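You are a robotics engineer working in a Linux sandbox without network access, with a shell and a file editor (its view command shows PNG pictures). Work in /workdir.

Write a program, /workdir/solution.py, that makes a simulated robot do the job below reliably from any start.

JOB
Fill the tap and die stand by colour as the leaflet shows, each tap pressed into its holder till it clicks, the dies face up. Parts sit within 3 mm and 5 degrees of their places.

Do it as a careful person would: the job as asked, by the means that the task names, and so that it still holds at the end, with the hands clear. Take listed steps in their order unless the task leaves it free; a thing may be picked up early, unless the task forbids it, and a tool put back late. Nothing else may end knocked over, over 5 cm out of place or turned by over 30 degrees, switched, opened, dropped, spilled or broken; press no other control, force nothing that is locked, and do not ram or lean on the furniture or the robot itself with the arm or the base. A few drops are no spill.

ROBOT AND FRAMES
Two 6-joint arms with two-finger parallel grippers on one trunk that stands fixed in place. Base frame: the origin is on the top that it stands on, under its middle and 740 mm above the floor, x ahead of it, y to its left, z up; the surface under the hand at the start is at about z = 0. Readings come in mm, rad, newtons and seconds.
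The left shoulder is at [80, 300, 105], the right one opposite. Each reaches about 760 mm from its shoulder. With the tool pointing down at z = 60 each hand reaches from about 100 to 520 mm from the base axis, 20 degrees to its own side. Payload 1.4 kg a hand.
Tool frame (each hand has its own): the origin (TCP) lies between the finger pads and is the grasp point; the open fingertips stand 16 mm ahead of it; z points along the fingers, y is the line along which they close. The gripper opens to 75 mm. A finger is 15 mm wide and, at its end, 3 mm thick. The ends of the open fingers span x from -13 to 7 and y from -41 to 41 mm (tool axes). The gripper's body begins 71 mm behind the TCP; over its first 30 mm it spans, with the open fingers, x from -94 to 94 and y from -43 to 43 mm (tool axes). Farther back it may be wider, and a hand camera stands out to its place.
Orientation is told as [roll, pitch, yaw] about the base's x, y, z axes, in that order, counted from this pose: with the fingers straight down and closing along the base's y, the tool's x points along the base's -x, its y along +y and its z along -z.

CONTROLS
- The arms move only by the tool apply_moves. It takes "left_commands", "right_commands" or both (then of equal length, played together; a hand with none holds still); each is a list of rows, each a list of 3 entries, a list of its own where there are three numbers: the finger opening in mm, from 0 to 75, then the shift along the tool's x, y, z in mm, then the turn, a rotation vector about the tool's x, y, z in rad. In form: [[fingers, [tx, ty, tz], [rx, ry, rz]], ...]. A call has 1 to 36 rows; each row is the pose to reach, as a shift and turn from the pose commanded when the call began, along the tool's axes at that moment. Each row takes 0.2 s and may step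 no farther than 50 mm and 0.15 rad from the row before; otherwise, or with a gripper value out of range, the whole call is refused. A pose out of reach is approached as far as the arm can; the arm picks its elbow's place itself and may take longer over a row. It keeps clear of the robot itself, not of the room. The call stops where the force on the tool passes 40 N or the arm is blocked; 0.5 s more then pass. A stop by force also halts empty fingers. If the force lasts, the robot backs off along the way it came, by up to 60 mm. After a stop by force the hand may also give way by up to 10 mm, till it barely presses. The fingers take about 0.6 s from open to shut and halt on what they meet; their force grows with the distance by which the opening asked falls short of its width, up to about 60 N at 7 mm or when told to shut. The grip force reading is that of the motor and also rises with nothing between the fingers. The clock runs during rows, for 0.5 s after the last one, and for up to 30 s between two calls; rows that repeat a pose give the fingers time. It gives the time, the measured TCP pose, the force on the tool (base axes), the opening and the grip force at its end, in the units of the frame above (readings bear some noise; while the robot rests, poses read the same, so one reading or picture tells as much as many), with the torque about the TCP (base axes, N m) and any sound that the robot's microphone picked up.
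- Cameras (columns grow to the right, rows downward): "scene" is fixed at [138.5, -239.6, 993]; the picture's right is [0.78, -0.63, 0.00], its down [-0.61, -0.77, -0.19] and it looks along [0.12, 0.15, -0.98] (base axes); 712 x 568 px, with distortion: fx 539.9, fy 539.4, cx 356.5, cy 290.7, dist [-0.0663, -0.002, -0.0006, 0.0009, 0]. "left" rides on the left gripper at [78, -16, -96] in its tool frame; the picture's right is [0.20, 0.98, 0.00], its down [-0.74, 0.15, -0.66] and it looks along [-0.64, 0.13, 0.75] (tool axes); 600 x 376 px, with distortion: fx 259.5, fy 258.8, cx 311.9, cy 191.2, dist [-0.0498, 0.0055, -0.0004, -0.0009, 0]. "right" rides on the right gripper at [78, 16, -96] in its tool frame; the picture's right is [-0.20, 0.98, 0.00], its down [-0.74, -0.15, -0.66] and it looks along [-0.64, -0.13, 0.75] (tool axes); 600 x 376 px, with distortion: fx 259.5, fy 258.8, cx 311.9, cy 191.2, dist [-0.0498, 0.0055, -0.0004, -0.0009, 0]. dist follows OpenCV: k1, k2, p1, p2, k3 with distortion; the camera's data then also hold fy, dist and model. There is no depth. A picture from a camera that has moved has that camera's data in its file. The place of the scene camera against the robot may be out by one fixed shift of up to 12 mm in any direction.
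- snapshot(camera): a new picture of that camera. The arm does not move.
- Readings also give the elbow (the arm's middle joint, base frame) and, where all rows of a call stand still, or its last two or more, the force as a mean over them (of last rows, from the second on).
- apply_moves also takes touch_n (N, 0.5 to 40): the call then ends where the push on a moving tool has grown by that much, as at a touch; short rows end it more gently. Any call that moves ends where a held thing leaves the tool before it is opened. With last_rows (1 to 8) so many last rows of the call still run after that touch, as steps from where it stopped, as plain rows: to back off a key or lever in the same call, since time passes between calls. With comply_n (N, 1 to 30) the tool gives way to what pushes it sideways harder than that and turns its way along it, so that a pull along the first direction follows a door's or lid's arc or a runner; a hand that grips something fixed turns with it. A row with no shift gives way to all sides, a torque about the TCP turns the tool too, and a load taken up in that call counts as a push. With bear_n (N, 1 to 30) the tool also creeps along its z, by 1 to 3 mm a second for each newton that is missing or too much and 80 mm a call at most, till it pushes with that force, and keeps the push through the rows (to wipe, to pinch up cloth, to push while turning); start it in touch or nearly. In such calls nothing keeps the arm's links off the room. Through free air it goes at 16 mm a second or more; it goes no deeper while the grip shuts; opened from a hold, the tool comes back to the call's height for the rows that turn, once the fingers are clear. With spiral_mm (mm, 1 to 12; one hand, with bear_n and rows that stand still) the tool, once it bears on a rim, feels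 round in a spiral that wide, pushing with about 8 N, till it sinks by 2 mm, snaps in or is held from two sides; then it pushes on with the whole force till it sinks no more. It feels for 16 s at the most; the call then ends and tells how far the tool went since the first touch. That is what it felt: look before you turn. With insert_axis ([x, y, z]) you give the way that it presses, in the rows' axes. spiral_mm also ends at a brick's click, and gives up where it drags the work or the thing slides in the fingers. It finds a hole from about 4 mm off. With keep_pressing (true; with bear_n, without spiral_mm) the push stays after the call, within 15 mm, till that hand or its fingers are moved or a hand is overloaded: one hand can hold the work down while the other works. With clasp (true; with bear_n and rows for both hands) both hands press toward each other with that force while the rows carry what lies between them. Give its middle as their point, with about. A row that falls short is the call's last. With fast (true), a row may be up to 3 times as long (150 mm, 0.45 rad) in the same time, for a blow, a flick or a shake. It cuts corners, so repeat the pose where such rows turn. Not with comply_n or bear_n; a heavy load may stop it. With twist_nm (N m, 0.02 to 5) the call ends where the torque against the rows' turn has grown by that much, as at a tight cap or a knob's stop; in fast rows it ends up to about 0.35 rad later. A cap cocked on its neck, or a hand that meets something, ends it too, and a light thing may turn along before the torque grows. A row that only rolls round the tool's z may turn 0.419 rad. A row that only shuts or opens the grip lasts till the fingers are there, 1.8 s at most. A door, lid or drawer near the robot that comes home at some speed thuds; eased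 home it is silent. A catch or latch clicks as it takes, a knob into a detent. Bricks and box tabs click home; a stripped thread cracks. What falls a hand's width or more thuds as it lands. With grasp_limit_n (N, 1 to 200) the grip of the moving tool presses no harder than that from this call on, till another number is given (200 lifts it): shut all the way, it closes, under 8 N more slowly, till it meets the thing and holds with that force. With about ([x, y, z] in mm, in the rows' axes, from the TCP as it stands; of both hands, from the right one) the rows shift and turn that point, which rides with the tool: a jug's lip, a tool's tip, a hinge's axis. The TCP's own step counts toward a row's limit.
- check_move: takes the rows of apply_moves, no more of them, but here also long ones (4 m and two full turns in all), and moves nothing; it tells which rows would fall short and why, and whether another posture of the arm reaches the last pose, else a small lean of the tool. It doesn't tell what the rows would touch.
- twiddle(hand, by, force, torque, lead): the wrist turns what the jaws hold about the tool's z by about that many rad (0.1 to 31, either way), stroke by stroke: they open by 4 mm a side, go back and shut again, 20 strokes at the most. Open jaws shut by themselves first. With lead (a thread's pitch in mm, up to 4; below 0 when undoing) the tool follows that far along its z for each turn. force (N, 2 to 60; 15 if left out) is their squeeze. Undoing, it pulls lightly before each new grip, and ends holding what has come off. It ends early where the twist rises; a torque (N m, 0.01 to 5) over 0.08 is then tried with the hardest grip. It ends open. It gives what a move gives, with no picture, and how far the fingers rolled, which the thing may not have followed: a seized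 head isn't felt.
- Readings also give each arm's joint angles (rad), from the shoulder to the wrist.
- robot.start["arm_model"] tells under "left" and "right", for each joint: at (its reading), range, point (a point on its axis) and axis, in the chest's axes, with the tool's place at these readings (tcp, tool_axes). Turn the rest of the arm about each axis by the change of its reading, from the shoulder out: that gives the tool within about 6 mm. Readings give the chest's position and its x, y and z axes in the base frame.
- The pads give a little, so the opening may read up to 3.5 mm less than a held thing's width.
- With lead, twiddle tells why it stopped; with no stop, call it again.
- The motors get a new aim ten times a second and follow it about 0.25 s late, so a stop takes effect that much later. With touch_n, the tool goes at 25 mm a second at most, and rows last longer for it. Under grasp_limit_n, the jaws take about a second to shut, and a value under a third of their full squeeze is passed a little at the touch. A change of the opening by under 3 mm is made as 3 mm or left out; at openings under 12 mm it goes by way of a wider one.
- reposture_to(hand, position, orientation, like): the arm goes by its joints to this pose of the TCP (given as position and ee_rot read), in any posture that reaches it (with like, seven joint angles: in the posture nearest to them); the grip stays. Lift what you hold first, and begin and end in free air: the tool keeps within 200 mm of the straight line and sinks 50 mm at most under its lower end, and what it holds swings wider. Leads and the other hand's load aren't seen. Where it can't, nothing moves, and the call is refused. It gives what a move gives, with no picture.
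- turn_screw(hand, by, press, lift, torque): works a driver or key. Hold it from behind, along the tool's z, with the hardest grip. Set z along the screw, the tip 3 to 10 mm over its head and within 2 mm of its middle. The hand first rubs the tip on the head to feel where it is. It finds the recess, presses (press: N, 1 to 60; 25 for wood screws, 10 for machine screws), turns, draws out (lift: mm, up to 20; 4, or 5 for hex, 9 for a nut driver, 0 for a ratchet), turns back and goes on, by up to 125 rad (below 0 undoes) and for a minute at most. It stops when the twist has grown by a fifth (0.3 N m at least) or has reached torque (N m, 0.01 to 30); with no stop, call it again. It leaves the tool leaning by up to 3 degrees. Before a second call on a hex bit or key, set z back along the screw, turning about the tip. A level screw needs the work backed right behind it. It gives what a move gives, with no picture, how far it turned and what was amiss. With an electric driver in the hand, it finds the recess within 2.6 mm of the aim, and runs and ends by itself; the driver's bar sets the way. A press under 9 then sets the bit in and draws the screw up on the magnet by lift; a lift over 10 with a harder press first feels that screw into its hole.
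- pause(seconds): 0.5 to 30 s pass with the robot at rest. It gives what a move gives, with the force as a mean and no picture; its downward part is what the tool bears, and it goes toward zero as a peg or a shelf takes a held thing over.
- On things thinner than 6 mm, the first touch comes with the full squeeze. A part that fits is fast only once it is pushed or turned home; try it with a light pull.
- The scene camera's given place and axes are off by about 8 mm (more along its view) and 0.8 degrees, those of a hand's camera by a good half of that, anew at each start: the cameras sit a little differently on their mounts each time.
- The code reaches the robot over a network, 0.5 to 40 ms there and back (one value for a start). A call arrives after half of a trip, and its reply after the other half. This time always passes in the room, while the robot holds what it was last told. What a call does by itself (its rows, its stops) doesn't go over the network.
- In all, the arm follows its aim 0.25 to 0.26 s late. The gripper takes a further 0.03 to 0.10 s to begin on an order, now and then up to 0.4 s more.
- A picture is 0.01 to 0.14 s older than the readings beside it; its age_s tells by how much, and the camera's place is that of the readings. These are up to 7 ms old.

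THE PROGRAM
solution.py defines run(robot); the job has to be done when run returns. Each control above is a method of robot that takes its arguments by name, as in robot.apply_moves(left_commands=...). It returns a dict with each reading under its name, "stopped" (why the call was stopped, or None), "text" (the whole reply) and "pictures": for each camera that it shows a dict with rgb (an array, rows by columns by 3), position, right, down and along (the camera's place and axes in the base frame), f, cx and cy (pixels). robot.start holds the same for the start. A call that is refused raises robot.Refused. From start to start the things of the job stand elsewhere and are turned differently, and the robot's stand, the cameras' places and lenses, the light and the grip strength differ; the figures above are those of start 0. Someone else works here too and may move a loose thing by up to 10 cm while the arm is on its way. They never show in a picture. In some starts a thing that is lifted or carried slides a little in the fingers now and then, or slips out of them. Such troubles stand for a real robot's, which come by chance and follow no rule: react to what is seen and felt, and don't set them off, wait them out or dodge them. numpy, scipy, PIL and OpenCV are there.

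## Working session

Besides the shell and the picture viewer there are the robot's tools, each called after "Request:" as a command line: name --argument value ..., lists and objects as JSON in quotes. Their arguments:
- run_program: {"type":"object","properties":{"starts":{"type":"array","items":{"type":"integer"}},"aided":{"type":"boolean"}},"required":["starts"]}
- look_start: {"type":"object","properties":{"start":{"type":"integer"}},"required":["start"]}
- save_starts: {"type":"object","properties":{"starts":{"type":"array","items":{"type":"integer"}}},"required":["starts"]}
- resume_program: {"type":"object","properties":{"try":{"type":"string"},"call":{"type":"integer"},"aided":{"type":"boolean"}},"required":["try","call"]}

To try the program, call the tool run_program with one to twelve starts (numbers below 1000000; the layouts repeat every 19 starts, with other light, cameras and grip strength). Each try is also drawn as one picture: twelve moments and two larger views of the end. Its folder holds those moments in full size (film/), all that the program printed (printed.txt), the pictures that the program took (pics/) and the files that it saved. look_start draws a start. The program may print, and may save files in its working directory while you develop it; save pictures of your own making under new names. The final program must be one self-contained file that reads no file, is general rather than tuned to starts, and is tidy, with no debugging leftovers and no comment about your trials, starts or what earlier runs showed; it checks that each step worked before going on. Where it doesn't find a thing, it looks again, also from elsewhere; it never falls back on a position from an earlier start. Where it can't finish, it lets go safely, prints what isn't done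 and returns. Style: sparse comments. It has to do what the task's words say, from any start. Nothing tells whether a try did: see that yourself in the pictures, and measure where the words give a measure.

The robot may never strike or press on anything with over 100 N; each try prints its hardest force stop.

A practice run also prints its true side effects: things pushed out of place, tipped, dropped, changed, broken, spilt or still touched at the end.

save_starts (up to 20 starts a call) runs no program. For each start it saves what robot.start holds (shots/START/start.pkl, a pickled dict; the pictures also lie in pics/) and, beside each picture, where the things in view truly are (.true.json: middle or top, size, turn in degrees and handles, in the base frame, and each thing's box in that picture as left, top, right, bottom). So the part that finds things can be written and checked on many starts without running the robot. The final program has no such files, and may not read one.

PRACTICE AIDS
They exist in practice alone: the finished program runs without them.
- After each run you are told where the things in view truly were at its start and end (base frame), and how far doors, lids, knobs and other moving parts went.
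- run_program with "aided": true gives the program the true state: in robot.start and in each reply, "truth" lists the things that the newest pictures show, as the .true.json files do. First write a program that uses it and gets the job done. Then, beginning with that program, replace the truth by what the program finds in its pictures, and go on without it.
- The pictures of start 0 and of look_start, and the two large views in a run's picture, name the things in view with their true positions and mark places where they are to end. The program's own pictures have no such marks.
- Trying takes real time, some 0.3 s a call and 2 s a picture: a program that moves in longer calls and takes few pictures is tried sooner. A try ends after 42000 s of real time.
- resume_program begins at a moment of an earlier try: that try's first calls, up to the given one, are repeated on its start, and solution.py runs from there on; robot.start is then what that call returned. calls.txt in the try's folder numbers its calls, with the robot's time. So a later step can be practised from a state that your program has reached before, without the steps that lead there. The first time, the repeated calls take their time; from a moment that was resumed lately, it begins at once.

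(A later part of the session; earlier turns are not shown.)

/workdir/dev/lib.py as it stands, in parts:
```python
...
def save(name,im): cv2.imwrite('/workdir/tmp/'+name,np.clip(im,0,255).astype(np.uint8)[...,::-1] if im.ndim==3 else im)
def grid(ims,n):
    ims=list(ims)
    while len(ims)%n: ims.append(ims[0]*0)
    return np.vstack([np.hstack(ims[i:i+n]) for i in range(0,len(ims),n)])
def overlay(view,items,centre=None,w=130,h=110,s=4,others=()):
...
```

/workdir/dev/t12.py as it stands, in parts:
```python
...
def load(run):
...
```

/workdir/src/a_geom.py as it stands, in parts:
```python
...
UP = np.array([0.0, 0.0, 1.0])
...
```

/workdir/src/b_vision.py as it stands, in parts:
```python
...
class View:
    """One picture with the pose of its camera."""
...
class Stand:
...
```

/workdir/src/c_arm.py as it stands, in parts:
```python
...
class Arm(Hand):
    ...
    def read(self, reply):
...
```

```bash
cd /workdir && cat src/e_bench.py src/f_plan.py
```

```text
# ---------------------------------------------------------------- what is where

class Bench:
    """The robot's knowledge of the bench, kept up from its pictures."""
    RACK_HALF, RACK_HEIGHT = np.array([132.0, 21.0]), 28.0
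    # Look-out poses about an arm's base: inward heading, radius, height, turn, tilt, finger opening.
    LOOKOUTS = ((0, 280, 170, 0, 15, 75), (5, 200, 170, -50, 5, 55), (10, 150, 155, 0, -3, 75), (30, 240, 190, 0, 20, 30),
                (55, 190, 170, 50, 4, 75), (55, 270, 195, 0, 20, 10), (45, 320, 185, -50, 20, 45), (15, 300, 180, 50, 15, 75),
                (15, 200, 190, 0, 10, 75))

    def __init__(self, robot):
        self.robot, self.scene, self.ground = robot, Camera(), Ground()
        self.arms = [Arm(robot, side) for side in ("right", "left")]
        self.shapes = [kind(colour) for kind in (Die, Holder, Tap) for colour in range(4)]
        self.things, self.sightings, self.stand, self.rack = {}, [], None, None

    def picture(self, arm=None):
        name = arm.side if arm else "scene"
        view = View(self.robot.snapshot(camera=name)["pictures"][name])
        view.source, view.state, view.gap = (arm, (arm.q, arm.way), arm.gap) if arm else (self.scene, view.T, None)
        view.arms = [(other, other.posture, other.gap) for other in self.arms if other is not arm]
        return self.aimed(view)

    def aimed(self, view):
        """Gives a picture its camera's present estimate, and masks the robot in it."""
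        view.T = view.source.camera(view.state)
        view.open[:] = 1
        if view.source is not self.scene:
            view.source.mask(view, view.gap)
        for arm, q, gap in view.arms:
            centres, radii = arm.balls(q[None], gap)
            balls = list(zip(centres[0], radii)) + [(p, r) for a, b, r in arm.bones(q[None]) for p in np.linspace(a[0], b[0], 8)]
            for p, r in balls:
                if (p - view.eye) @ view.T[:3, 2] > 0.6 * np.linalg.norm(p - view.eye):
                    cv2.circle(view.open, view.project(p).round().astype(int).tolist(), int(r * view.scale(p)), 0, -1)
        return view

    def others(self, shape):
        return [(s, t.T) for s, t in self.things.items() if s is not shape]

    def match(self, view, shape, T, reach, spread=(0.005, 0.005, 0.005, 5, 5, 3), others=None):
        """Fits a shape to a picture within reach of the pose T."""
        others = self.others(shape) if others is None else others
        d = T[:3, 3] - view.eye
        if d @ view.T[:3, 2] < 0.5 * np.linalg.norm(d):
            return Fit(view, shape, T, spread, reaches=())
        if reach:
            step = np.clip(1.6 / view.scale(T[:3, 3]), reach / 20, reach / 2)
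            T = best_shift(view, shape, T, disc(reach, step), others)
        back = np.kron(np.eye(2), T[:3, :3].T)
        return Fit(view, shape, T, back @ np.diag(np.square(spread)) @ back.T, others, (4, 3, 2))

    @staticmethod
    def sure(fit):
        return fit.support > 0.5 and fit.count > {Stand: 60, Die: 24, Holder: 26, Tap: 15}[type(fit.shape)]

    def sight_stand(self, view, reach, others=()):
        fit = self.match(view, self.stand.shape, self.stand.T, reach, [0.02] * 3 + [6] * 3, self.others(None) + list(others))
        if self.sure(fit):
            self.sightings.append(Sighting(self.stand, fit))
            return fit

    def look(self, arm, held=None):
        """Takes a picture with a hand's camera, and learns from all that it shows."""
        view = self.picture(arm)
        carried = [(held[0], arm.T @ held[1])] if held else []
        self.sight_stand(view, 8, carried)
        for shape, thing in self.things.items():
            if view.scale(thing.T[:3, 3]) > 0.9 and not self.on_stand(thing.T[:3, 3]) and thing.T[2, 2] > 0.99:
                fit = self.match(view, shape, thing.T, 7, others=self.others(shape) + carried)
                if self.sure(fit):
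                    self.sightings.append(Sighting(thing, fit))
        del self.sightings[150:-150]
        adjust(self.sightings, 1)
        self.ground.carve(self.aimed(view))
        return view

    def merit(self, views, shape, T, reach):
        """How strongly the pictures speak for a part at T, and where they put it."""
        total, weights, sum_p = 0.0, 1e-6, T[:3, 3] * 1e-6
        for view in views:
            size = view.scale(T[:3, 3])
            if size < 0.42 or not view.sees(view.project(at(T, UP * shape.height / 2))):
                continue
            fit = self.match(view, shape, T, reach)
            weight = fit.shown * min(size, 1.2)
            total += weight * np.clip(fit.support - 0.45, -0.1, 1)
            if self.sure(fit):
                weights, sum_p = weights + weight ** 2, sum_p + weight ** 2 * fit.T[:3, 3]
        return total, shifted(T, (sum_p / weights - T[:3, 3]) * (1, 1, 0))

    def discover(self, views, shape, reach=8):
        """Searches pictures for a part that stands anywhere on the bench or in the rack."""
        guesses, allowed = [], self.ground.near_bare(FIELD)
        for view in views:
            for p in spots(view, *shape.spot, allowed=allowed):
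                fit = self.match(view, shape, flat(p[0], p[1], shape.rest), 12)
                if fit.support > 0.4:
                    guesses.append((fit.count, flat(*fit.T[:2, 3], shape.rest)))
        tried = []
        for count, T in sorted(guesses, key=lambda g: -g[0]):
            if len(tried) < 5 and all(np.linalg.norm(T[:3, 3] - t[:3, 3]) > 12 for _, t in tried):
                tried.append(self.merit(views, shape, T, reach))
        merit, T = max(tried, key=lambda t: t[0], default=(0, None))
        self.log = [(round(m, 2), t[:2, 3].round()) for m, t in tried]
        if merit > 0.15:
            self.things[shape] = Thing(shape, T)
        return merit > 0.15

    def calibrate(self, views, reach):
        self.sightings = []
        for view in views:
            self.aimed(view)
            if not self.sight_stand(view, min(reach, 25)) and view.first:
                self.sightings.append(Sighting(self.stand, view.first))
            wide = view.source is not self.scene and view.source is not self.arms[0]
            for thing in self.things.values():
                if view.scale(thing.T[:3, 3]) > 0.42:
                    fit = self.match(view, thing.shape, thing.T, reach if wide else min(reach, 10))
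                    if self.sure(fit):
                        self.sightings.append(Sighting(thing, fit))
        adjust(self.sightings)
        for view in views:
            self.aimed(view)

    def chart(self, views):
        self.ground = Ground()
        for view in views:
            self.ground.carve(view)

    def explain(self):
        """Takes what is known by its shape out of the height map."""
        taps = np.array([t.T[:2, 3] for s, t in self.things.items() if isinstance(s, Tap)])
        if self.rack is None and len(taps) == 4:
            along = np.linalg.svd(taps - taps.mean(0))[2][0]
            self.rack = flat(*taps.mean(0), 0, np.arctan2(along[1], along[0]))
        if self.rack is not None:
            self.ground.explain(self.rack, self.RACK_HALF, 12)
        self.ground.explain(self.stand.T, Stand.half, 12)
        self.ground.explain(self.stand.T, Stand.half + (-45, 30), 10, 10)
        for arm in self.arms:
            self.ground.explain(flat(*arm.chain.base), (40, 100), 10, 10)
            self.ground.explain(flat(*arm.chain.base), 0, 125, 10)
        for shape, thing in self.things.items():
            for z in np.linspace(0, shape.height, 5):
                self.ground.explain(flat(*at(thing.T, UP * z)[:2]), 0, shape.radius + 12)

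    def home(self, shape):
        """Where a part belongs."""
        return flat(*at(self.stand.T, shape.place))

    def on_stand(self, p):
        return (np.abs(at(inv(self.stand.T), p)[:2]) < Stand.half).all()

    def survey(self):
        """Looks round from above both bases, learns the cameras' errors, and finds stand and parts."""
        views = []
        for i, lookout in enumerate(self.LOOKOUTS):
            for arm in self.arms:
                arm.opening = lookout[5]
                arm.run([arm.chain.ik(arm.lookout(*lookout[:5]))])
            views += [self.picture(arm) for arm in self.arms + [None] * (i % 2 == 0)]
        for arm in self.arms:
            arm.fit_mount([(view, view.gap) for view in views if view.source is arm])
        stand = Stand()
        for view in views:
            fit = find_stand(self.aimed(view), stand)
            view.first = fit if fit and self.sure(fit) else None
        fits = [view.first for view in views if view.first]
        if not fits:
            return False
        middle = min(fits, key=lambda f: sum(np.linalg.norm(f.T[:3, 3] - g.T[:3, 3]) for g in fits)).T
        self.stand = Thing(stand, flat(*middle[:2, 3], 0, np.arctan2(middle[1, 0], middle[0, 0])))
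        adjust([Sighting(self.stand, fit) for fit in fits if np.linalg.norm(fit.T[:3, 3] - middle[:3, 3]) < 90])
        self.calibrate(views, 12)
        trusted = [view for view in views if view.source is not self.arms[1]]
        self.chart(trusted)
        for shape in self.shapes:
            self.discover(trusted[::2], shape)
        self.calibrate(views, 35)
        self.calibrate(views, 10)
        self.chart(views)
        for shape in self.shapes:
            self.things.pop(shape, None)
            self.discover(views, shape)
        self.calibrate(views, 6)
        self.chart(views)
        self.explain()
        self.views = views  #D
        return True


# ---------------------------------------------------------------- planning

class Move:
    """One way to carry a part: the arm, its grasp and the part's pose in the hand, and where the part is put."""

    def __init__(self, cost, arm, grasp, held, target):
        self.cost, self.arm, self.grasp, self.held, self.target = cost, arm, grasp, held, target


def opening(shape, spare=22):
    return min(2 * shape.radius + spare, 75)


def backed(T, distance):
    return shifted(T, -distance * T[:3, 2])


class Planner:
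    TILTS = np.radians([-30, -20, -10, 0, 10, 20, 27, 34, 40, 45, 50])
    TURNS = np.radians([0] + [s * a for a in range(12, 121, 12) for s in (1, -1)])
    APPROACH, HOVER = 45.0, 14.0

    def __init__(self, bench):
        self.bench, self.random = bench, np.random.default_rng(0)

    def clearance(self, arm, Q, gap, held=None, skip=(), onto=None):
        """For each posture, the distances to things around, and to what lies beneath."""
        bench = self.bench
        C, r = arm.balls(Q, gap, held)
        near = np.minimum(bench.ground.distance(C), norm(C[..., :2]) - 55)
        for shape, thing in bench.things.items():
            if shape not in skip:
                close = (norm(C[..., :2] - thing.T[:2, 3]) < shape.height + 90) & (C[..., 2] < 240)
                near[close] = np.minimum(near[close], part_distance(C[close], shape, thing.T))
        if bench.rack is not None:
            near = np.minimum(near, box_distance(C, bench.rack, bench.RACK_HALF, bench.RACK_HEIGHT))
        for a, b, radius in arm.bones(Q):
            near[:, :-7] = np.minimum(near[:, :-7], line_distance(C[:, :-7], a, b) - radius + 6)
        for other in bench.arms:
            if other is not arm:
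                centres, radii = other.balls(other.posture[None], 75)
                for p, radius in zip(centres[0, -11:], radii[-11:] + 12):
                    near = np.minimum(near, norm(C - p) - radius)
                near = np.minimum(near, norm(C - at(other.T, (-25, 0, -35))) - 85)
                for a, b, radius in other.bones(other.posture[None]):
                    near = np.minimum(near, line_distance(C, a, b) - radius)
        table, stand = C[..., 2] + (0 if onto else -30), box_distance(C, bench.stand.T, Stand.half, Stand.height)
        if onto:
            (stand if onto == "stand" else table)[:, :-20] += 15
        return (near - r).min(1), (np.minimum(table, stand) - r).min(1)

    def costs(self, arm, lines, gap, skip, onto):
        """What each line of tool poses costs: infinite where it is out of reach or touches something."""
        costs, reached, Q = np.full(len(lines), np.inf), [], []
        for i, line in enumerate(lines):
            postures = list(itertools.takewhile(lambda q: q is not None, map(arm.chain.ik, line)))
            margin = min(map(arm.chain.margin, postures)) if len(postures) == len(line) else 0
            if margin > 0.06:
                q = postures[0]
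                costs[i] = 10 * np.exp(-margin / 0.08) + 0.8 * q[5] ** 2 + 2 * (q[4] - np.pi / 2) ** 2 + 4 * np.exp(-q[2] / 0.25)
                reached.append(i)
                Q += postures
        if reached:
            clear = np.minimum(*self.clearance(arm, np.array(Q), gap, None, skip, onto)).reshape(len(reached), -1).min(1)
            costs[reached] += np.where(clear > 1, 50 * np.exp(-np.maximum(clear, 0) / 5), np.inf)
        return costs

    def lift(self, shape, T):
        """How far a part has to rise to be free of its seat."""
        seated = self.bench.on_stand(T[:3, 3]) or isinstance(shape, Tap) and T[2, 2] > 0.7
        return shape.depth + self.HOVER if seated else self.HOVER

    def line(self, shape, T, G):
        """The tool's poses round a grasp G of a part at T: there, on the way in, and lifted."""
        raised = shifted(G, UP * self.lift(shape, T))
        return [G, raised, backed(G, self.APPROACH / 3), backed(G, self.APPROACH * 2 / 3), backed(G, self.APPROACH)]

    def best_line(self, arm, shape, T, poses):
        skip = [s for s in self.bench.shapes if s is shape]
        onto = "stand" if self.bench.on_stand(T[:3, 3]) else "table"
        costs = self.costs(arm, [self.line(shape, T, G) for G in poses], opening(shape), skip, onto)
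        return costs.min(), poses[costs.argmin()]

    def headings(self, arm, T):
        d = T[:2, 3] - arm.chain.base
        return np.arctan2(d[1], d[0]) + self.TURNS

    def grasps(self, arm, shape, T, tilts=TILTS):
        """The best grasp for each tilt."""
        if norm(T[:2, 3] - arm.chain.base) > 720:
            return
        for tilt in tilts:
            pad, z = shape.hold(tilt)
            poses = [pose(R, at(T, UP * z) - R @ pad) for R in (tool_rot(yaw, tilt) for yaw in self.headings(arm, T))]
            cost, G = self.best_line(arm, shape, T, poses)
            if np.isfinite(cost):
                yield cost + 2 * (tilt - 0.2) ** 2, G

    def placing(self, arm, shape, held, target):
        """The best tool pose that puts a held part upright on the target."""
        axis = held[:3, 2]
        tilt = np.arctan2(-axis[0], -axis[2])
        R = tool_rot(0, tilt)
        R = turn_onto(R @ axis, UP) @ R
        poses = [pose(M, target[:3, 3] - M @ held[:3, 3]) for M in (rot(UP * yaw) @ R for yaw in self.headings(arm, target))]
        cost, G = self.best_line(arm, shape, target, poses)
        return cost + 5 * tilt ** 2 * self.bench.on_stand(target[:3, 3]), G

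    def direct(self, shape, T, target, arms=None):
        best = Move(np.inf, None, None, None, target)
        for arm in arms or self.bench.arms:
            if norm(target[:2, 3] - arm.chain.base) < 680:
                for cost, G in sorted(self.grasps(arm, shape, T), key=lambda g: g[0]):
                    if cost < best.cost:
                        cost += self.placing(arm, shape, inv(G) @ T, target)[0]
                        if cost < best.cost:
                            best = Move(cost, arm, G, inv(G) @ T, target)
        return best

    def free_spots(self, shape, count=6):
        """Clear places on the bench between the arms, where a part can be set down for a new grasp."""
        bench = self.bench
        P = np.mgrid[90:480:15, -330:260:15, 20:21].reshape(3, -1).T.astype(float)
        room = np.minimum(bench.ground.distance(P), box_distance(P, bench.stand.T, Stand.half, Stand.height))
        if bench.rack is not None:
            room = np.minimum(room, box_distance(P, bench.rack, bench.RACK_HALF, bench.RACK_HEIGHT) - 10)
        for other, T in bench.others(shape):
            room = np.minimum(room, part_distance(P, other, T))
        reach = np.array([norm(P[:, :2] - arm.chain.base) for arm in bench.arms])
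        merit = np.minimum(room, 75) - 0.15 * np.maximum(reach - 400, 0).sum(0) - 0.5 * np.maximum(220 - reach, 0).sum(0)
        spots = []
        for p in P[np.argsort(-merit)][np.sort(-merit) < 0][:400]:
            if len(spots) < count and all(norm(p[:2] - s[:2, 3]) > 50 for s in spots):
                spots.append(flat(*p[:2]))
        return [s for s in spots if room[np.argmin(norm(P[:, :2] - s[:2, 3]))] > shape.radius + 12]

    def choose(self, shape):
        """The next move for a part: home if that is safe, else to a place from which it is."""
        T, home = self.bench.things[shape].T, self.bench.home(shape)
        best = self.direct(shape, T, home)
        if best.cost > 12 and not isinstance(shape, Tap):
            for spot in self.free_spots(shape):
                onward = self.direct(shape, spot, home).cost + 4
                if onward < best.cost:
                    move = self.direct(shape, T, spot)
                    move.cost += onward
                    best = min(best, move, key=lambda m: m.cost)
        return best if np.isfinite(best.cost) else None

    def route(self, arm, goal, gap, held=None):
        """Corner postures of a clear way to a goal posture, or None."""
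        start = arm.posture
        ends = np.array(self.clearance(arm, np.array([start, goal]), gap, held)) - 2
        levers = np.array([420, 420, 330, 230, 190, 100])

        def shortfall(corners):
            lengths = norm(np.diff(corners, axis=0) * levers)
            marks = np.r_[0, np.cumsum(lengths)]
            s = np.linspace(0, marks[-1], int(marks[-1] / 14) + 2)
            Q = np.array([np.interp(s, marks, q) for q in corners.T]).T
            wanted = np.minimum(np.minimum(ends[:, :1] + 0.12 * s, ends[:, 1:] + 0.12 * (marks[-1] - s)), 24)
            clear = np.array(self.clearance(arm, Q, gap, held))
            return (wanted - clear).max() + 100 * (clear[0].min() < min(3, ends[0].min()))

        best = np.array([start, goal])
        worst = shortfall(best)
        for spread, count in ((0.15, 1), (0.3, 1), (0.2, 2), (0.4, 2), (0.5, 1), (0.6, 2)):
            if worst <= 0:
                break
            f = np.sort(self.random.uniform(-0.1, 1.1, (300, count, 1)).clip(0, 1), 1)
            vias = start + (goal - start) * f + self.random.normal(0, spread, (300, count, 6)) * (0.4, 1, 1, 1, 0.4, 0.6)
            vias = np.clip(vias, arm.chain.limits[:, 0] + 0.1, arm.chain.limits[:, 1] - 0.1)
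            roomy = np.minimum(*self.clearance(arm, vias.reshape(-1, 6), gap, held)).reshape(300, -1).min(1) > 20
            ways = [np.vstack([start, via, goal]) for via in vias[roomy]]
            for way in sorted(ways, key=lambda w: norm(np.diff(w, axis=0) * levers).sum())[:40]:
                miss = shortfall(way)
                if miss < worst:
                    best, worst = way, miss
                if worst <= 0:
                    break
        self.worst = worst  #D
        return best[1:] if worst < 14 else None
```

```bash
cd /workdir && cat src/g_job.py dev/e6.py dev/rec.py dev/lib.py dev/mk.sh
```

```text
# ---------------------------------------------------------------- the job

class Snag(Exception):
    """A step did not go as planned."""


class Job:
    def __init__(self, robot):
        self.bench = Bench(robot)
        self.planner = Planner(self.bench)
        self.held = None

    def travel(self, arm, T):
        goal = arm.chain.ik(T)
        corners = None if goal is None else self.planner.route(arm, goal, arm.gap, self.held)
        if corners is None:
            raise Snag("no clear way")
        if not arm.run(corners):
            raise Snag("the arm was stopped")

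    def park(self, arm):
        T = arm.lookout(-5, 190, 185, 0, 10)
        if norm(T[:3, 3] - arm.T[:3, 3]) > 30:
            self.travel(arm, T)

    def spot(self, arm, shape, T, reach):
        """Where a hand's camera sees a part that should be at T."""
        view = self.bench.look(arm)
        fit = self.bench.match(view, shape, T, reach, (0.005, 0.005, 0.005, 4, 4, 2))
        say("  spot", round(fit.support, 2), round(fit.count), fit.T[:3, 3] - T[:3, 3])  #D
        show(view, [(shape, fit.T)], "spot")  #D
        return fit.T if self.bench.sure(fit) else None

    def in_hand(self, arm, view, slack):
        """Refits the held part's pose; it can only shift and turn in the plane of the pads."""
        shape, held = self.held
        T, pad = arm.T @ held, at(arm.T, shape.hold(0)[0])
        S = np.kron(np.eye(2), T[:3, :3].T) @ rigid_sensitivity(pose(arm.T[:3, :3], pad), T[:3, 3])
        spread = np.array([0.006, 0.015 * slack, 0.006, slack, 0.4, slack])
        if slack > 2:
            T = best_shift(view, shape, T, disc(2 * slack, 1.0)[:, [0, 2, 1]] @ arm.T[:3, :3].T)
        fit = Fit(view, shape, T, S @ np.diag(spread ** 2) @ S.T, (), (4, 3, 2))
        D = inv(arm.T) @ fit.T  #D
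        say("  in hand", round(fit.support, 2), round(fit.count), D[:3, 3] - held[:3, 3], rotvec(D[:3, :3] @ held[:3, :3].T) * 1e3)  #D
        return inv(arm.T) @ fit.T if self.bench.sure(fit) else None

    def pick(self, shape, move):
        bench, arm = self.bench, move.arm
        T = bench.things[shape].T
        for other in bench.arms:
            if other is not arm:
                self.park(other)
        arm.grip(opening(shape))
        self.travel(arm, backed(move.grasp, Planner.APPROACH))
        for back, reach in ((14, 20), (0, 6)):
            seen = self.spot(arm, shape, T, reach)
            if seen is None and back:
                del bench.things[shape]
                raise Snag("the part is not where it was")
            T = T if seen is None else shifted(T, seen[:3, 3] - T[:3, 3])
            G = T @ inv(move.held)
            arm.slide(backed(G, back))
        pad = shape.hold(0)[0]
        ok = arm.settle(pad, at(G, pad), 1.6, 1.2)
        say("  at grasp", ok, at(inv(arm.T), at(G, pad)) - pad)  #D
        seen = self.spot(arm, shape, T, 3)
        T = T if seen is None else shifted(T, seen[:3, 3] - T[:3, 3])
        arm.grip(0)
        say("  gap", arm.gap, arm.reply[arm.side + "_gripper_force"])  #D
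        if not -4.5 < arm.gap - 2 * shape.radius < 2:
            arm.grip(opening(shape))
            arm.slide(backed(arm.T, Planner.APPROACH))
            raise Snag("the grasp missed")
        held = inv(arm.T) @ T
        point = at(inv(held), pad) * UP
        R = turn_onto(held[:3, 2], held[:3, 2] * (1, 0, 1)) @ held[:3, :3]
        self.held = shape, pose(R, at(held, point) * (1, 0, 1) - R @ point)
        del bench.things[shape]
        view = bench.look(arm, self.held)
        held = self.in_hand(arm, view, 1.0)
        self.held = shape, self.held[1] if held is None else held
        show(view, [(shape, arm.T @ self.held[1])], "gripped")  #D
        arm.load = shape.weight, at(self.held[1], UP * shape.height / 2)
        arm.slide(shifted(arm.T, UP * self.planner.lift(shape, T)), 8)

    def sight_seat(self, arm, target):
        """From one picture: the middle of the seat's rim, and the held part's pose."""
        bench, (shape, held) = self.bench, self.held
        view = bench.look(arm, self.held)
        seen = self.in_hand(arm, view, 0.8)
        if seen is None:
            seen = self.in_hand(arm, view, 5)
        held = held if seen is None else seen
        carried = [(shape, arm.T @ held)]
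        fit = bench.match(view, bench.stand.shape, bench.stand.T, 0, [0.006] * 3 + [2] * 3, bench.others(None) + carried)
        stand = fit.T if bench.sure(fit) else bench.stand.T
        rim, items = at(stand, shape.place + UP * shape.depth), [(bench.stand.shape, stand)]
        say("  stand", round(fit.support, 2), round(fit.count), rim - at(bench.stand.T, shape.place + UP * shape.depth))  #D
        if isinstance(shape, Tap):
            holder = bench.shapes[4 + shape.colour]
            fit = bench.match(view, holder, stand @ flat(*holder.place), 0, (0.01, 0.01, 0.01, 0.6, 0.6, 0.4), bench.others(holder) + carried)
            say("  holder", round(fit.support, 2), round(fit.count), at(fit.T, UP * holder.height) - rim)  #D
            items.append((holder, fit.T))  #D
            if bench.sure(fit):
                rim = at(fit.T, UP * holder.height)
        show(view, carried + items, "seat")  #D
        return rim, held

    def put(self, arm, target):
        bench, (shape, held) = self.bench, self.held
        cost, G = self.planner.placing(arm, shape, held, target)
        if not np.isfinite(cost):
            raise Snag("no way to set the part down")
        self.travel(arm, shifted(G, UP * self.planner.lift(shape, target)))
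        if bench.on_stand(target[:3, 3]):
            self.insert(arm, target)
        else:
            arm.slide(shifted(G, UP * 4))
            arm.slide(shifted(G, UP * -2))
        T = arm.T @ self.held[1]
        self.held = arm.load = None
        arm.follow([arm.q])
        arm.grip(opening(shape))
        bench.things[shape] = Thing(shape, target)
        arm.slide(backed(arm.T, Planner.APPROACH))
        self.spot(arm, shape, target, 6)
        truth(shape)  #D

    def insert(self, arm, target):
        shape = self.held[0]
        for attempt in range(4):
            rim, held = self.sight_seat(arm, target)
            foot, R = held[:3, 3], arm.T[:3, :3]
            R = turn_onto(R @ held[:3, 2], UP) @ R
            arm.slide(pose(R, rim + UP * 4 - R @ foot))
            for _ in range(3):
                rim, held = self.sight_seat(arm, target)
                foot = held[:3, 3]
                along = arm.chain.jacobian(arm.posture, foot)[:3, 1]
                along = along / along[2]
                miss = rim + along * 3.5 - at(arm.T, foot)
                say("  miss", miss - along * miss[2], miss[2], "tilt", round(angle((arm.T @ held)[:3, 2], UP), 1))  #D
                if norm(miss - along * miss[2]) < 0.7 and abs(miss[2]) < 2.5:
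                    break
                ok = arm.settle(foot, rim + along * 3.5, 0.5, 2, along)
            for z in (-1, -4, -7):
                lever = arm.chain.jacobian(arm.posture, foot)[2, 1]
                arm.follow([arm.q + np.eye(6)[1] * max(rim[2] + z - at(arm.T, foot)[2], -7) / lever])
                say("  lower", z, at(arm.T, foot) - rim, "lag", (arm.aim - arm.q) * 1e3, arm.reply[arm.side + "_force"])  #D
            self.sight_seat(arm, target)  #D
            if at(arm.T, foot)[2] < rim[2] - 2:
                break
            arm.slide(shifted(arm.T, UP * 8))
        else:
            raise Snag("the part does not go in")
        self.held = shape, held
        if isinstance(shape, Die):
            return
        R = turn_onto(arm.T[:3, :3] @ held[:3, 2], UP) @ arm.T[:3, :3]
        arm.clicked = False
        for z in range(12, 45, 5):
            arm.slide(pose(R, rim - UP * z - R @ foot), 4)
            say("  sink", z, at(arm.T, foot) - rim, "lag", (arm.aim - arm.q) * 1e3, arm.reply[arm.side + "_force"], arm.clicked)  #D
            if at(arm.T, foot)[2] > rim[2] - z + 3:
                break
        if isinstance(shape, Tap):
            q = arm.q
            for force in (5, 10, 15, 20, 25, 30):
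                arm.send([q + arm.spring(q, -UP * f, foot) for f in (force - 2.5, force, force)])
                say("  press", force, at(arm.T, foot) - rim, (arm.q - q) * 1e3, arm.reply[arm.side + "_force"], arm.clicked)  #D
                if arm.clicked:
                    say(arm.reply["text"][-200:], [k for k in arm.reply if not k.startswith(("left", "right"))])  #D
                    break
            arm.send([arm.q + arm.spring(q, -UP * f, foot) for f in np.linspace(force, 0, 5)])
        self.sight_seat(arm, target)  #D

    def fill(self, shape):
        for attempt in range(4):
            try:
                if shape not in self.bench.things:
                    return False
                self.bench.explain()
                move = self.planner.choose(shape)
                if move is None:
                    return False
                say(shape.name, move.arm.side, describe(move.grasp), round(move.cost, 1), move.target[:3, 3])  #D
                self.pick(shape, move)
                self.put(move.arm, move.target)
                if self.bench.on_stand(move.target[:3, 3]):
                    return True
            except Snag as snag:
                say("SNAG", snag)  #D
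                if self.held:
                    raise


import pickle, time, traceback
np.set_printoptions(precision=1, suppress=True, linewidth=200)
class Recorder:
    def __init__(s, robot):
        s.robot, s.start, s.Refused, s.log = robot, robot.start, robot.Refused, [('start', {}, robot.start)]
    def __getattr__(s, name):
        def call(**kw):
            r = getattr(s.robot, name)(**kw); s.log.append((name, kw, r)); return r
        return call
    def dump(s):
        pickle.dump(s.log, open('log.pkl', 'wb'))
REC = None; SHOWN = []; NOTES = []; T0 = time.time()
def say(*a):
    NOTES.append('%4d ' % (len(REC.log) - 1 if REC else 0) + ' '.join(str(np.round(x, 2) if isinstance(x, (float, list)) and not (isinstance(x, list) and x and isinstance(x[0], str)) else x) for x in a))
def describe(G):
    return '(yaw %d tilt %d)' % (np.degrees(np.arctan2(-G[0, 1], G[1, 1])), round(np.degrees(np.arctan2(-G[2, 0], -G[2, 2]))))
def truth(shape):
    c, k = shape.name.split(); name = c + {'die': ' banded die', 'holder': ' tap holder', 'tap': ' ringed tap'}[k]
    for t in REC.log[-1][2].get('truth') or []:
        if t['name'] == name: say('  TRUE', name, t['centre'], 'tilt', t['tilt'], t['foot_top_z'])
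def show(view, items, tag):
    SHOWN.append((len(REC.log) - 1, tag, view.T.copy(), [(s.name, T.copy()) for s, T in items]))
def finish():
    REC.dump(); pickle.dump(SHOWN, open('shown.pkl', 'wb')); open('notes.txt', 'w').write('\n'.join(NOTES) + '\n')
    print('real time %.0f' % (time.time() - T0))
def run(robot):
    global REC
    REC=Recorder(robot)
    try:
        job=Job(REC); job.bench.survey()
        for s in job.bench.shapes: job.fill(s)
    except Exception: say(traceback.format_exc())
    finish()


import pickle, time, traceback
np.set_printoptions(precision=1, suppress=True, linewidth=200)
class Recorder:
    def __init__(s, robot):
        s.robot, s.start, s.Refused, s.log = robot, robot.start, robot.Refused, [('start', {}, robot.start)]
    def __getattr__(s, name):
        def call(**kw):
            r = getattr(s.robot, name)(**kw); s.log.append((name, kw, r)); return r
        return call
    def dump(s):
        pickle.dump(s.log, open('log.pkl', 'wb'))
REC = None; SHOWN = []; NOTES = []; T0 = time.time()
def say(*a):
    NOTES.append('%4d ' % (len(REC.log) - 1 if REC else 0) + ' '.join(str(np.round(x, 2) if isinstance(x, (float, list)) and not (isinstance(x, list) and x and isinstance(x[0], str)) else x) for x in a))
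def describe(G):
    return '(yaw %d tilt %d)' % (np.degrees(np.arctan2(-G[0, 1], G[1, 1])), round(np.degrees(np.arctan2(-G[2, 0], -G[2, 2]))))
def truth(shape):
    c, k = shape.name.split(); name = c + {'die': ' banded die', 'holder': ' tap holder', 'tap': ' ringed tap'}[k]
    for t in REC.log[-1][2].get('truth') or []:
        if t['name'] == name: say('  TRUE', name, t['centre'], 'tilt', t['tilt'], t['foot_top_z'])
def show(view, items, tag):
    SHOWN.append((len(REC.log) - 1, tag, view.T.copy(), [(s.name, T.copy()) for s, T in items]))
def finish():
    REC.dump(); pickle.dump(SHOWN, open('shown.pkl', 'wb')); open('notes.txt', 'w').write('\n'.join(NOTES) + '\n')
    print('real time %.0f' % (time.time() - T0))
import glob,pickle,json,os,sys,time
_src=''.join(open(f).read() for f in sorted(glob.glob('/workdir/src/[a-z]_*.py')))
open('/workdir/tmp/all.py','w').write(_src)
exec(compile(_src,'/workdir/tmp/all.py','exec'))
np.set_printoptions(precision=2,suppress=True,linewidth=170)
def save(name,im): cv2.imwrite('/workdir/tmp/'+name,np.clip(im,0,255).astype(np.uint8)[...,::-1] if im.ndim==3 else im)
def grid(ims,n):
    ims=list(ims)
    while len(ims)%n: ims.append(ims[0]*0)
    return np.vstack([np.hstack(ims[i:i+n]) for i in range(0,len(ims),n)])
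def overlay(view,items,centre=None,w=130,h=110,s=4,others=()):
    if centre is None: x=y=0; w,h=view.size
    else:
        c=view.project(centre); x=int(np.clip(c[0]-w//2,0,view.size[0]-w)); y=int(np.clip(c[1]-h//2,0,view.size[1]-h))
    im=cv2.resize(view.rgb[y:y+h,x:x+w]*(0.6+0.4*view.open[y:y+h,x:x+w,None]).astype(np.float32),None,fx=s,fy=s,interpolation=cv2.INTER_CUBIC).clip(0,255).astype(np.uint8)
    for shape,T in items:
        rows=exposed(view,shape,T,others)[0]
        if not len(rows): continue
        for p in view.project(at(T,rows[:,:3])):
            cv2.circle(im,tuple((((p-[x,y]+.5)*s-.5)*16).astype(int).tolist()),20 if s>1 else 12,(255,0,255),-1,cv2.LINE_AA,4)
    return im[::-1,::-1] if view.size[1]<400 else im
class Replay:
    class Refused(Exception): pass
    def __init__(s,run):
        s.log=pickle.load(open(glob.glob(f'/workdir/runs/{run}/log.pkl')[0],'rb')); s.start=s.log[0][2]; s.i=0
    def __getattr__(s,name):
        def call(**kw):
            s.i+=1; assert s.log[s.i][0]==name,(s.i,name,s.log[s.i][0]); return s.log[s.i][2]
        return call
TRUTH=pickle.load(open('/workdir/tmp/truth.pkl','rb'))
def tname(shape):
    c,k=shape.name.split(); return c+{'die':' banded die','holder':' tap holder','tap':' ringed tap'}[k]
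def topmap(b):
    im=np.repeat(np.clip(255-b.ground.top*1.5,0,255)[...,None],3,2).astype(np.uint8).copy()
    im=cv2.resize(im,None,fx=2,fy=2,interpolation=cv2.INTER_NEAREST)
    for s,t in b.things.items():
        p=((t.T[:2,3]-b.ground.grid[0,0])/2.5).astype(int); cv2.circle(im,(int(p[1]),int(p[0])),int(s.radius/2.5),[(220,200,0),(255,0,0),(0,170,0),(0,0,255)][s.colour],1)
    return im[::-1,::-1]
#!/bin/sh
cd /workdir; cat src/[a-z]_*.py "$@" > solution.py; python3 -c "import ast;ast.parse(open('solution.py').read())"; wc -l solution.py
```

```bash
cd /workdir && grep -n -E "TRUE|SNAG|STOP|\(yaw|gap" runs/010_start95/notes.txt; echo; awk '$1>=500 && $1<=552' runs/010_start95/notes.txt; cat runs/010_start95/printed.txt | tail -20; ls runs/010_start95
```

```text
1:  28 STOP None clock: 35.6
6:left_finger_gap: 10.4
10:  29 STOP None clock: 36.8
15:left_finger_gap: 45.2
20:  41 yellow die left (yaw -35 tilt 34) 6.6 [345.7 -51.4  22. ]
25:  52   gap 28.8 59.9
57: 107   TRUE yellow banded die [347. -50.  27.] tilt 0 [22. 33.]
58: 107 red die left (yaw -89 tilt 20) 4.4 [ 345.3 -116.1   22. ]
63: 116   gap 36.8 60.0
82: 153   TRUE red banded die [ 347. -115.   29.] tilt 0 [22. 36.]
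83: 153 green die left (yaw -22 tilt 27) 4.4 [ 345.  -182.9   22. ]
88: 161   gap 44.0 59.9
123: 219   TRUE green banded die [ 347. -182.   31.] tilt 0 [22. 40.]
124: 219 blue die left (yaw -38 tilt 27) 41.0 [ 210. -105.    0.]
129: 227   gap 54.4 59.9
132: 236   TRUE blue banded die [ 210. -106.   11.] tilt 0 [ 0. 22.]
133: 236 blue die left (yaw -69 tilt 45) 36.0 [ 344.4 -255.1   22. ]
138: 245   gap 54.4 60.1
225: 363   TRUE blue banded die [ 346. -254.   33.] tilt 0 [22. 44.]
226: 363 yellow holder right (yaw -3 tilt 10) 7.4 [135. -90.   0.]
231: 372   gap 37.2 60.3
234: 381   TRUE yellow tap holder [134. -95.  23.] tilt 0 [ 0. 46.]
235: 381 yellow holder right (yaw 70 tilt 10) 1.5 [405.9 -51.7   6. ]
240: 389   gap 37.6 59.7
258: 407   TRUE yellow tap holder [407. -50.  29.] tilt 0 [ 6. 52.]
259: 407 red holder right (yaw 13 tilt 20) 2.5 [ 404.9 -116.9    6. ]
264: 417   gap 36.8 60.1
288: 448   TRUE red tap holder [ 407. -115.   29.] tilt 0 [ 6. 52.]
289: 448 green holder right (yaw 97 tilt 0) 3.8 [ 404.5 -183.8    6. ]
294: 456   gap 36.8 60.2
316: 477   TRUE green tap holder [ 407. -182.   29.] tilt 0 [ 6. 52.]
317: 477 blue holder right (yaw -3 tilt 20) 2.0 [ 403.8 -255.7    6. ]
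322: 486   gap 37.2 60.4
346: 509   TRUE blue tap holder [ 407. -254.   29.] tilt 0 [ 6. 52.]
347: 509 yellow tap right (yaw 34 tilt 20) 2.0 [405.1 -51.7  22. ]
352: 521   gap 8.8 59.7
438: 612 SNAG the part does not go in

 500   in hand 0.75 41 [-0.3 -0.   0.2] [-1.6  1.4  0.6]
 500   stand 0.95 18 [0. 0. 0.]
 501   sink 12 [  0.4   0.7 -11.6] lag [  5.  -27.2  14.7 -23.9   9.5  16.6] [ 3.9  0.1 -2. ] False
 502   sink 17 [  0.9   0.4 -17.7] lag [ -2.8  12.   15.8 -23.   12.6  12.7] [-0.3  0.3 -0.9] False
 503   sink 22 [  0.3   0.6 -20.5] lag [  2.2  16.1  17.2 -26.8  12.2 -12.3] [-0.3  0.1  3.7] False
 504   sink 27 [  0.8  -0.8 -20.8] lag [ -1.9  22.6  31.  -45.5  10.4  13. ] [0.3 0.3 8.1] False
 505   in hand 0.46 25 [-0.1  0.1  0.1] [ 0.3  1.3 -0.1]
 505   in hand 0.58 31 [ 1.   0.1 -0.6] [-0.4 35.   0.1]
 505   stand 1.0 15 [0. 0. 0.]
 509   spot 0.96 50 [ 0.1  0.6 -0.5]
 509   TRUE blue tap holder [ 407. -254.   29.] tilt 0 [ 6. 52.]
 509 yellow tap right (yaw 34 tilt 20) 2.0 [405.1 -51.7  22. ]
 512   spot 0.83 30 [-0.2 -1.1  0.9]
 514   spot 0.85 31 [-0.8 -1.9  1. ]
 519   at grasp True [ 1.4 -0.3  0.3]
 520   spot 0.86 31 [-1.5  1.6  0.5]
 521   gap 8.8 59.7
 522   in hand 0.89 32 [-0.1  0.6  0.1] [-3.2  3.9  1.2]
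 525   in hand 0.74 27 [ 0.5  0.  -0.3] [-0.8  5.8  0.3]
 525   stand 1.0 18 [0. 0. 0.]
 525   holder 0.66 43 [ 1.3 -0.7  0.5]
 527   in hand 0.84 30 [ 0.4 -0.1 -0.2] [ 0.2  5.3 -0.1]
 527   stand 1.0 19 [0. 0. 0.]
 527   holder 0.6 40 [-0.3 -0.2  0.4]
 527   miss [-0.6  2.1  0. ] 1.06 tilt 0.6
 535   in hand 0.82 30 [ 0.5 -0.1 -0.2] [ 0.4  5.9 -0.1]
 535   stand 1.0 18 [0. 0. 0.]
 535   holder 0.59 39 [ 1.  -0.3  0.4]
 535   miss [1.1 0.3 0. ] 0.83 tilt 0.6
 542   in hand 0.78 28 [ 0.5 -0.1 -0.2] [ 0.5  5.8 -0.2]
 542   stand 1.0 18 [0. 0. 0.]
 542   holder 0.66 44 [-0.3 -0.8  0.3]
 542   miss [-1.6 -0.8  0. ] -1.04 tilt 0.4
 545   lower -1 [0.2 1.  1.2] lag [-2.3 24.4 -2.5 -1.4 -1.7 -0.5] [-0.7  0.1 -0.3]
 546   lower -4 [-0.4  0.9 -1.3] lag [-0.4 25.7 -1.9 -2.8  0.8  0.6] [-3.4 -2.7  1.2]
 547   lower -7 [-0.6  1.  -1.5] lag [ 0.3 35.1 -1.3 -2.6  1.5  1.2] [-3.6 -1.6  2.6]
 548   in hand 0.79 29 [ 0.4 -0.2 -0.3] [ 0.8  5.3 -0.3]
 548   stand 1.0 18 [0. 0. 0.]
 548   holder 0.62 41 [-0.3  0.2  0.1]
 550   in hand 0.74 27 [ 0.5 -0.1 -0.3] [ 0.4  5.6 -0.2]
 550   stand 1.0 19 [0. 0. 0.]
 550   holder 0.72 47 [ 0.6 -0.2  0.2]
 552   in hand 0.8 29 [ 0.5 -0.2 -0.3] [ 0.6  5.5 -0.2]
 552   stand 1.0 19 [0. 0. 0.]
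 552   holder 0.6 41 [0.7 0.7 0.4]
 552   miss [0.8 2.  0. ] -1.01 tilt 0.1
real time 597
calls.txt
film
film.png
log.pkl
notes.txt
pics
printed.txt
shown.pkl
solution.py
```

View /workdir/runs/010_start95/film.png

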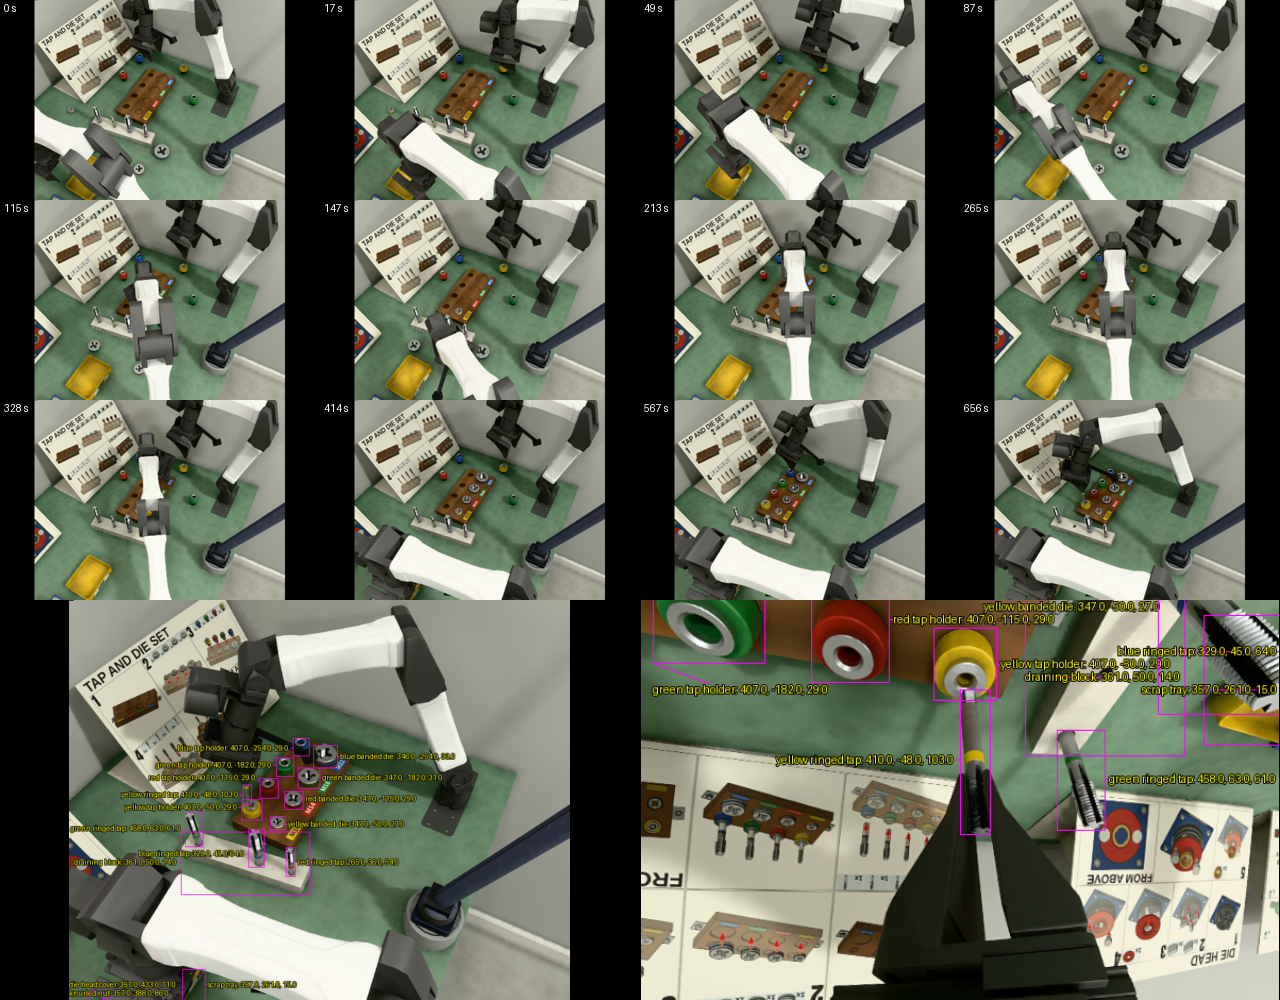

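```bash
cd /workdir && cat > dev/t21.py <<'EOF'
exec(open('/workdir/dev/lib.py').read())
run=sys.argv[1]; calls=[int(a) for a in sys.argv[2:]]
log=pickle.load(open(f'/workdir/runs/{run}/log.pkl','rb')); shown=pickle.load(open(f'/workdir/runs/{run}/shown.pkl','rb'))
S={s.name:s for s in [k(c) for k in (Die,Holder,Tap) for c in range(4)]+[Stand()]}
ims=[];raw=[]
for n,tag,T,items in shown:
    if n in calls:
        pic=list(log[n][2]['pictures'].values())[0]
        v=View(pic); v.T=T
        its=[(S[a],b) for a,b in items]
        ims.append(overlay(v,its,its[0][1][:3,3]+UP*12,w=90,h=110,s=5))
        v.rgb=np.asarray(pic['rgb'],np.float32)
        raw.append(overlay(v,[],its[0][1][:3,3]+UP*12,w=90,h=110,s=5))
save('a.png',grid(ims+raw,len(ims)))
EOF
python3 dev/t21.py 010_start95 542 548 574 611
python3 - <<'EOF'
import pickle
log=pickle.load(open('/workdir/runs/010_start95/log.pkl','rb'))
for n in (542,548,574,595,611):
    for t in log[n][2]['truth']:
        if t['name'] in('yellow ringed tap','yellow tap holder'): print(n,t)
print(log[547][2]['text'])
EOF
```

```text
542 {'name': 'yellow tap holder', 'centre': [407.0, -50.0, 29.0], 'size': [38.0, 38.0, 46.0], 'yaw': 173.0, 'tilt': 0, 'foot_top_z': [6.0, 52.0]}
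542 {'name': 'yellow ringed tap', 'centre': [411.0, -47.0, 100.0], 'size': [10.0, 10.0, 88.0], 'yaw': -83.0, 'tilt': 1, 'foot_top_z': [56.0, 144.0]}
548 {'name': 'yellow tap holder', 'centre': [407.0, -50.0, 29.0], 'size': [38.0, 38.0, 46.0], 'yaw': 173.0, 'tilt': 0, 'foot_top_z': [6.0, 52.0]}
548 {'name': 'yellow ringed tap', 'centre': [409.0, -48.0, 95.0], 'size': [10.0, 10.0, 88.0], 'yaw': -84.0, 'tilt': 1, 'foot_top_z': [51.0, 139.0]}
574 {'name': 'yellow tap holder', 'centre': [407.0, -50.0, 29.0], 'size': [38.0, 38.0, 46.0], 'yaw': 173.0, 'tilt': 0, 'foot_top_z': [6.0, 52.0]}
574 {'name': 'yellow ringed tap', 'centre': [410.0, -48.0, 96.0], 'size': [10.0, 10.0, 88.0], 'yaw': -86.0, 'tilt': 0, 'foot_top_z': [52.0, 140.0]}
595 {'name': 'yellow tap holder', 'centre': [407.0, -50.0, 29.0], 'size': [38.0, 38.0, 46.0], 'yaw': 173.0, 'tilt': 0, 'foot_top_z': [6.0, 52.0]}
595 {'name': 'yellow ringed tap', 'centre': [410.0, -48.0, 95.0], 'size': [10.0, 10.0, 88.0], 'yaw': -88.0, 'tilt': 0, 'foot_top_z': [51.0, 139.0]}
611 {'name': 'yellow tap holder', 'centre': [407.0, -50.0, 29.0], 'size': [38.0, 38.0, 46.0], 'yaw': 173.0, 'tilt': 0, 'foot_top_z': [6.0, 52.0]}
611 {'name': 'yellow ringed tap', 'centre': [409.0, -49.0, 95.0], 'size': [10.0, 10.0, 88.0], 'yaw': -89.0, 'tilt': 0, 'foot_top_z': [51.0, 139.0]}
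clock: 603.5
left_position: [240.7, 319.5, 184.2]
left_ee_rot: [-0.031, -0.162, 0.091]
left_force: [-0.6, -0.4, 0.8]
left_wrist_torque: [-0.03, -0.02, -0.02]
left_finger_gap: 75.2
left_gripper_force: 0.2
left_joint angles: [-0.131, -0.29, 0.0, 1.819, 1.454, 1.534, -0.04]
left_elbow: [5.0, 292.9, 358.0]
right_position: [406.1, -49.9, 128.1]
right_ee_rot: [-0.003, -0.354, 0.569]
right_force: [-3.6, -1.6, 2.6]
right_wrist_torque: [-0.01, 0.03, 0.03]
right_finger_gap: 8.8
right_gripper_force: 60.1
right_joint angles: [0.63, 0.447, 0.0, 1.264, 1.079, 1.595, 0.056]
right_elbow: [167.9, -221.0, 342.9]
right joints allow a turn about the tool's z of: [2.094, -2.094]
chest position: [-0.1, -0.1, 105.1]
chest axes: [[1.0, 0.0, 0.0001], [0.0, 1.0, 0.0], [-0.0001, 0.0, 1.0]]
```

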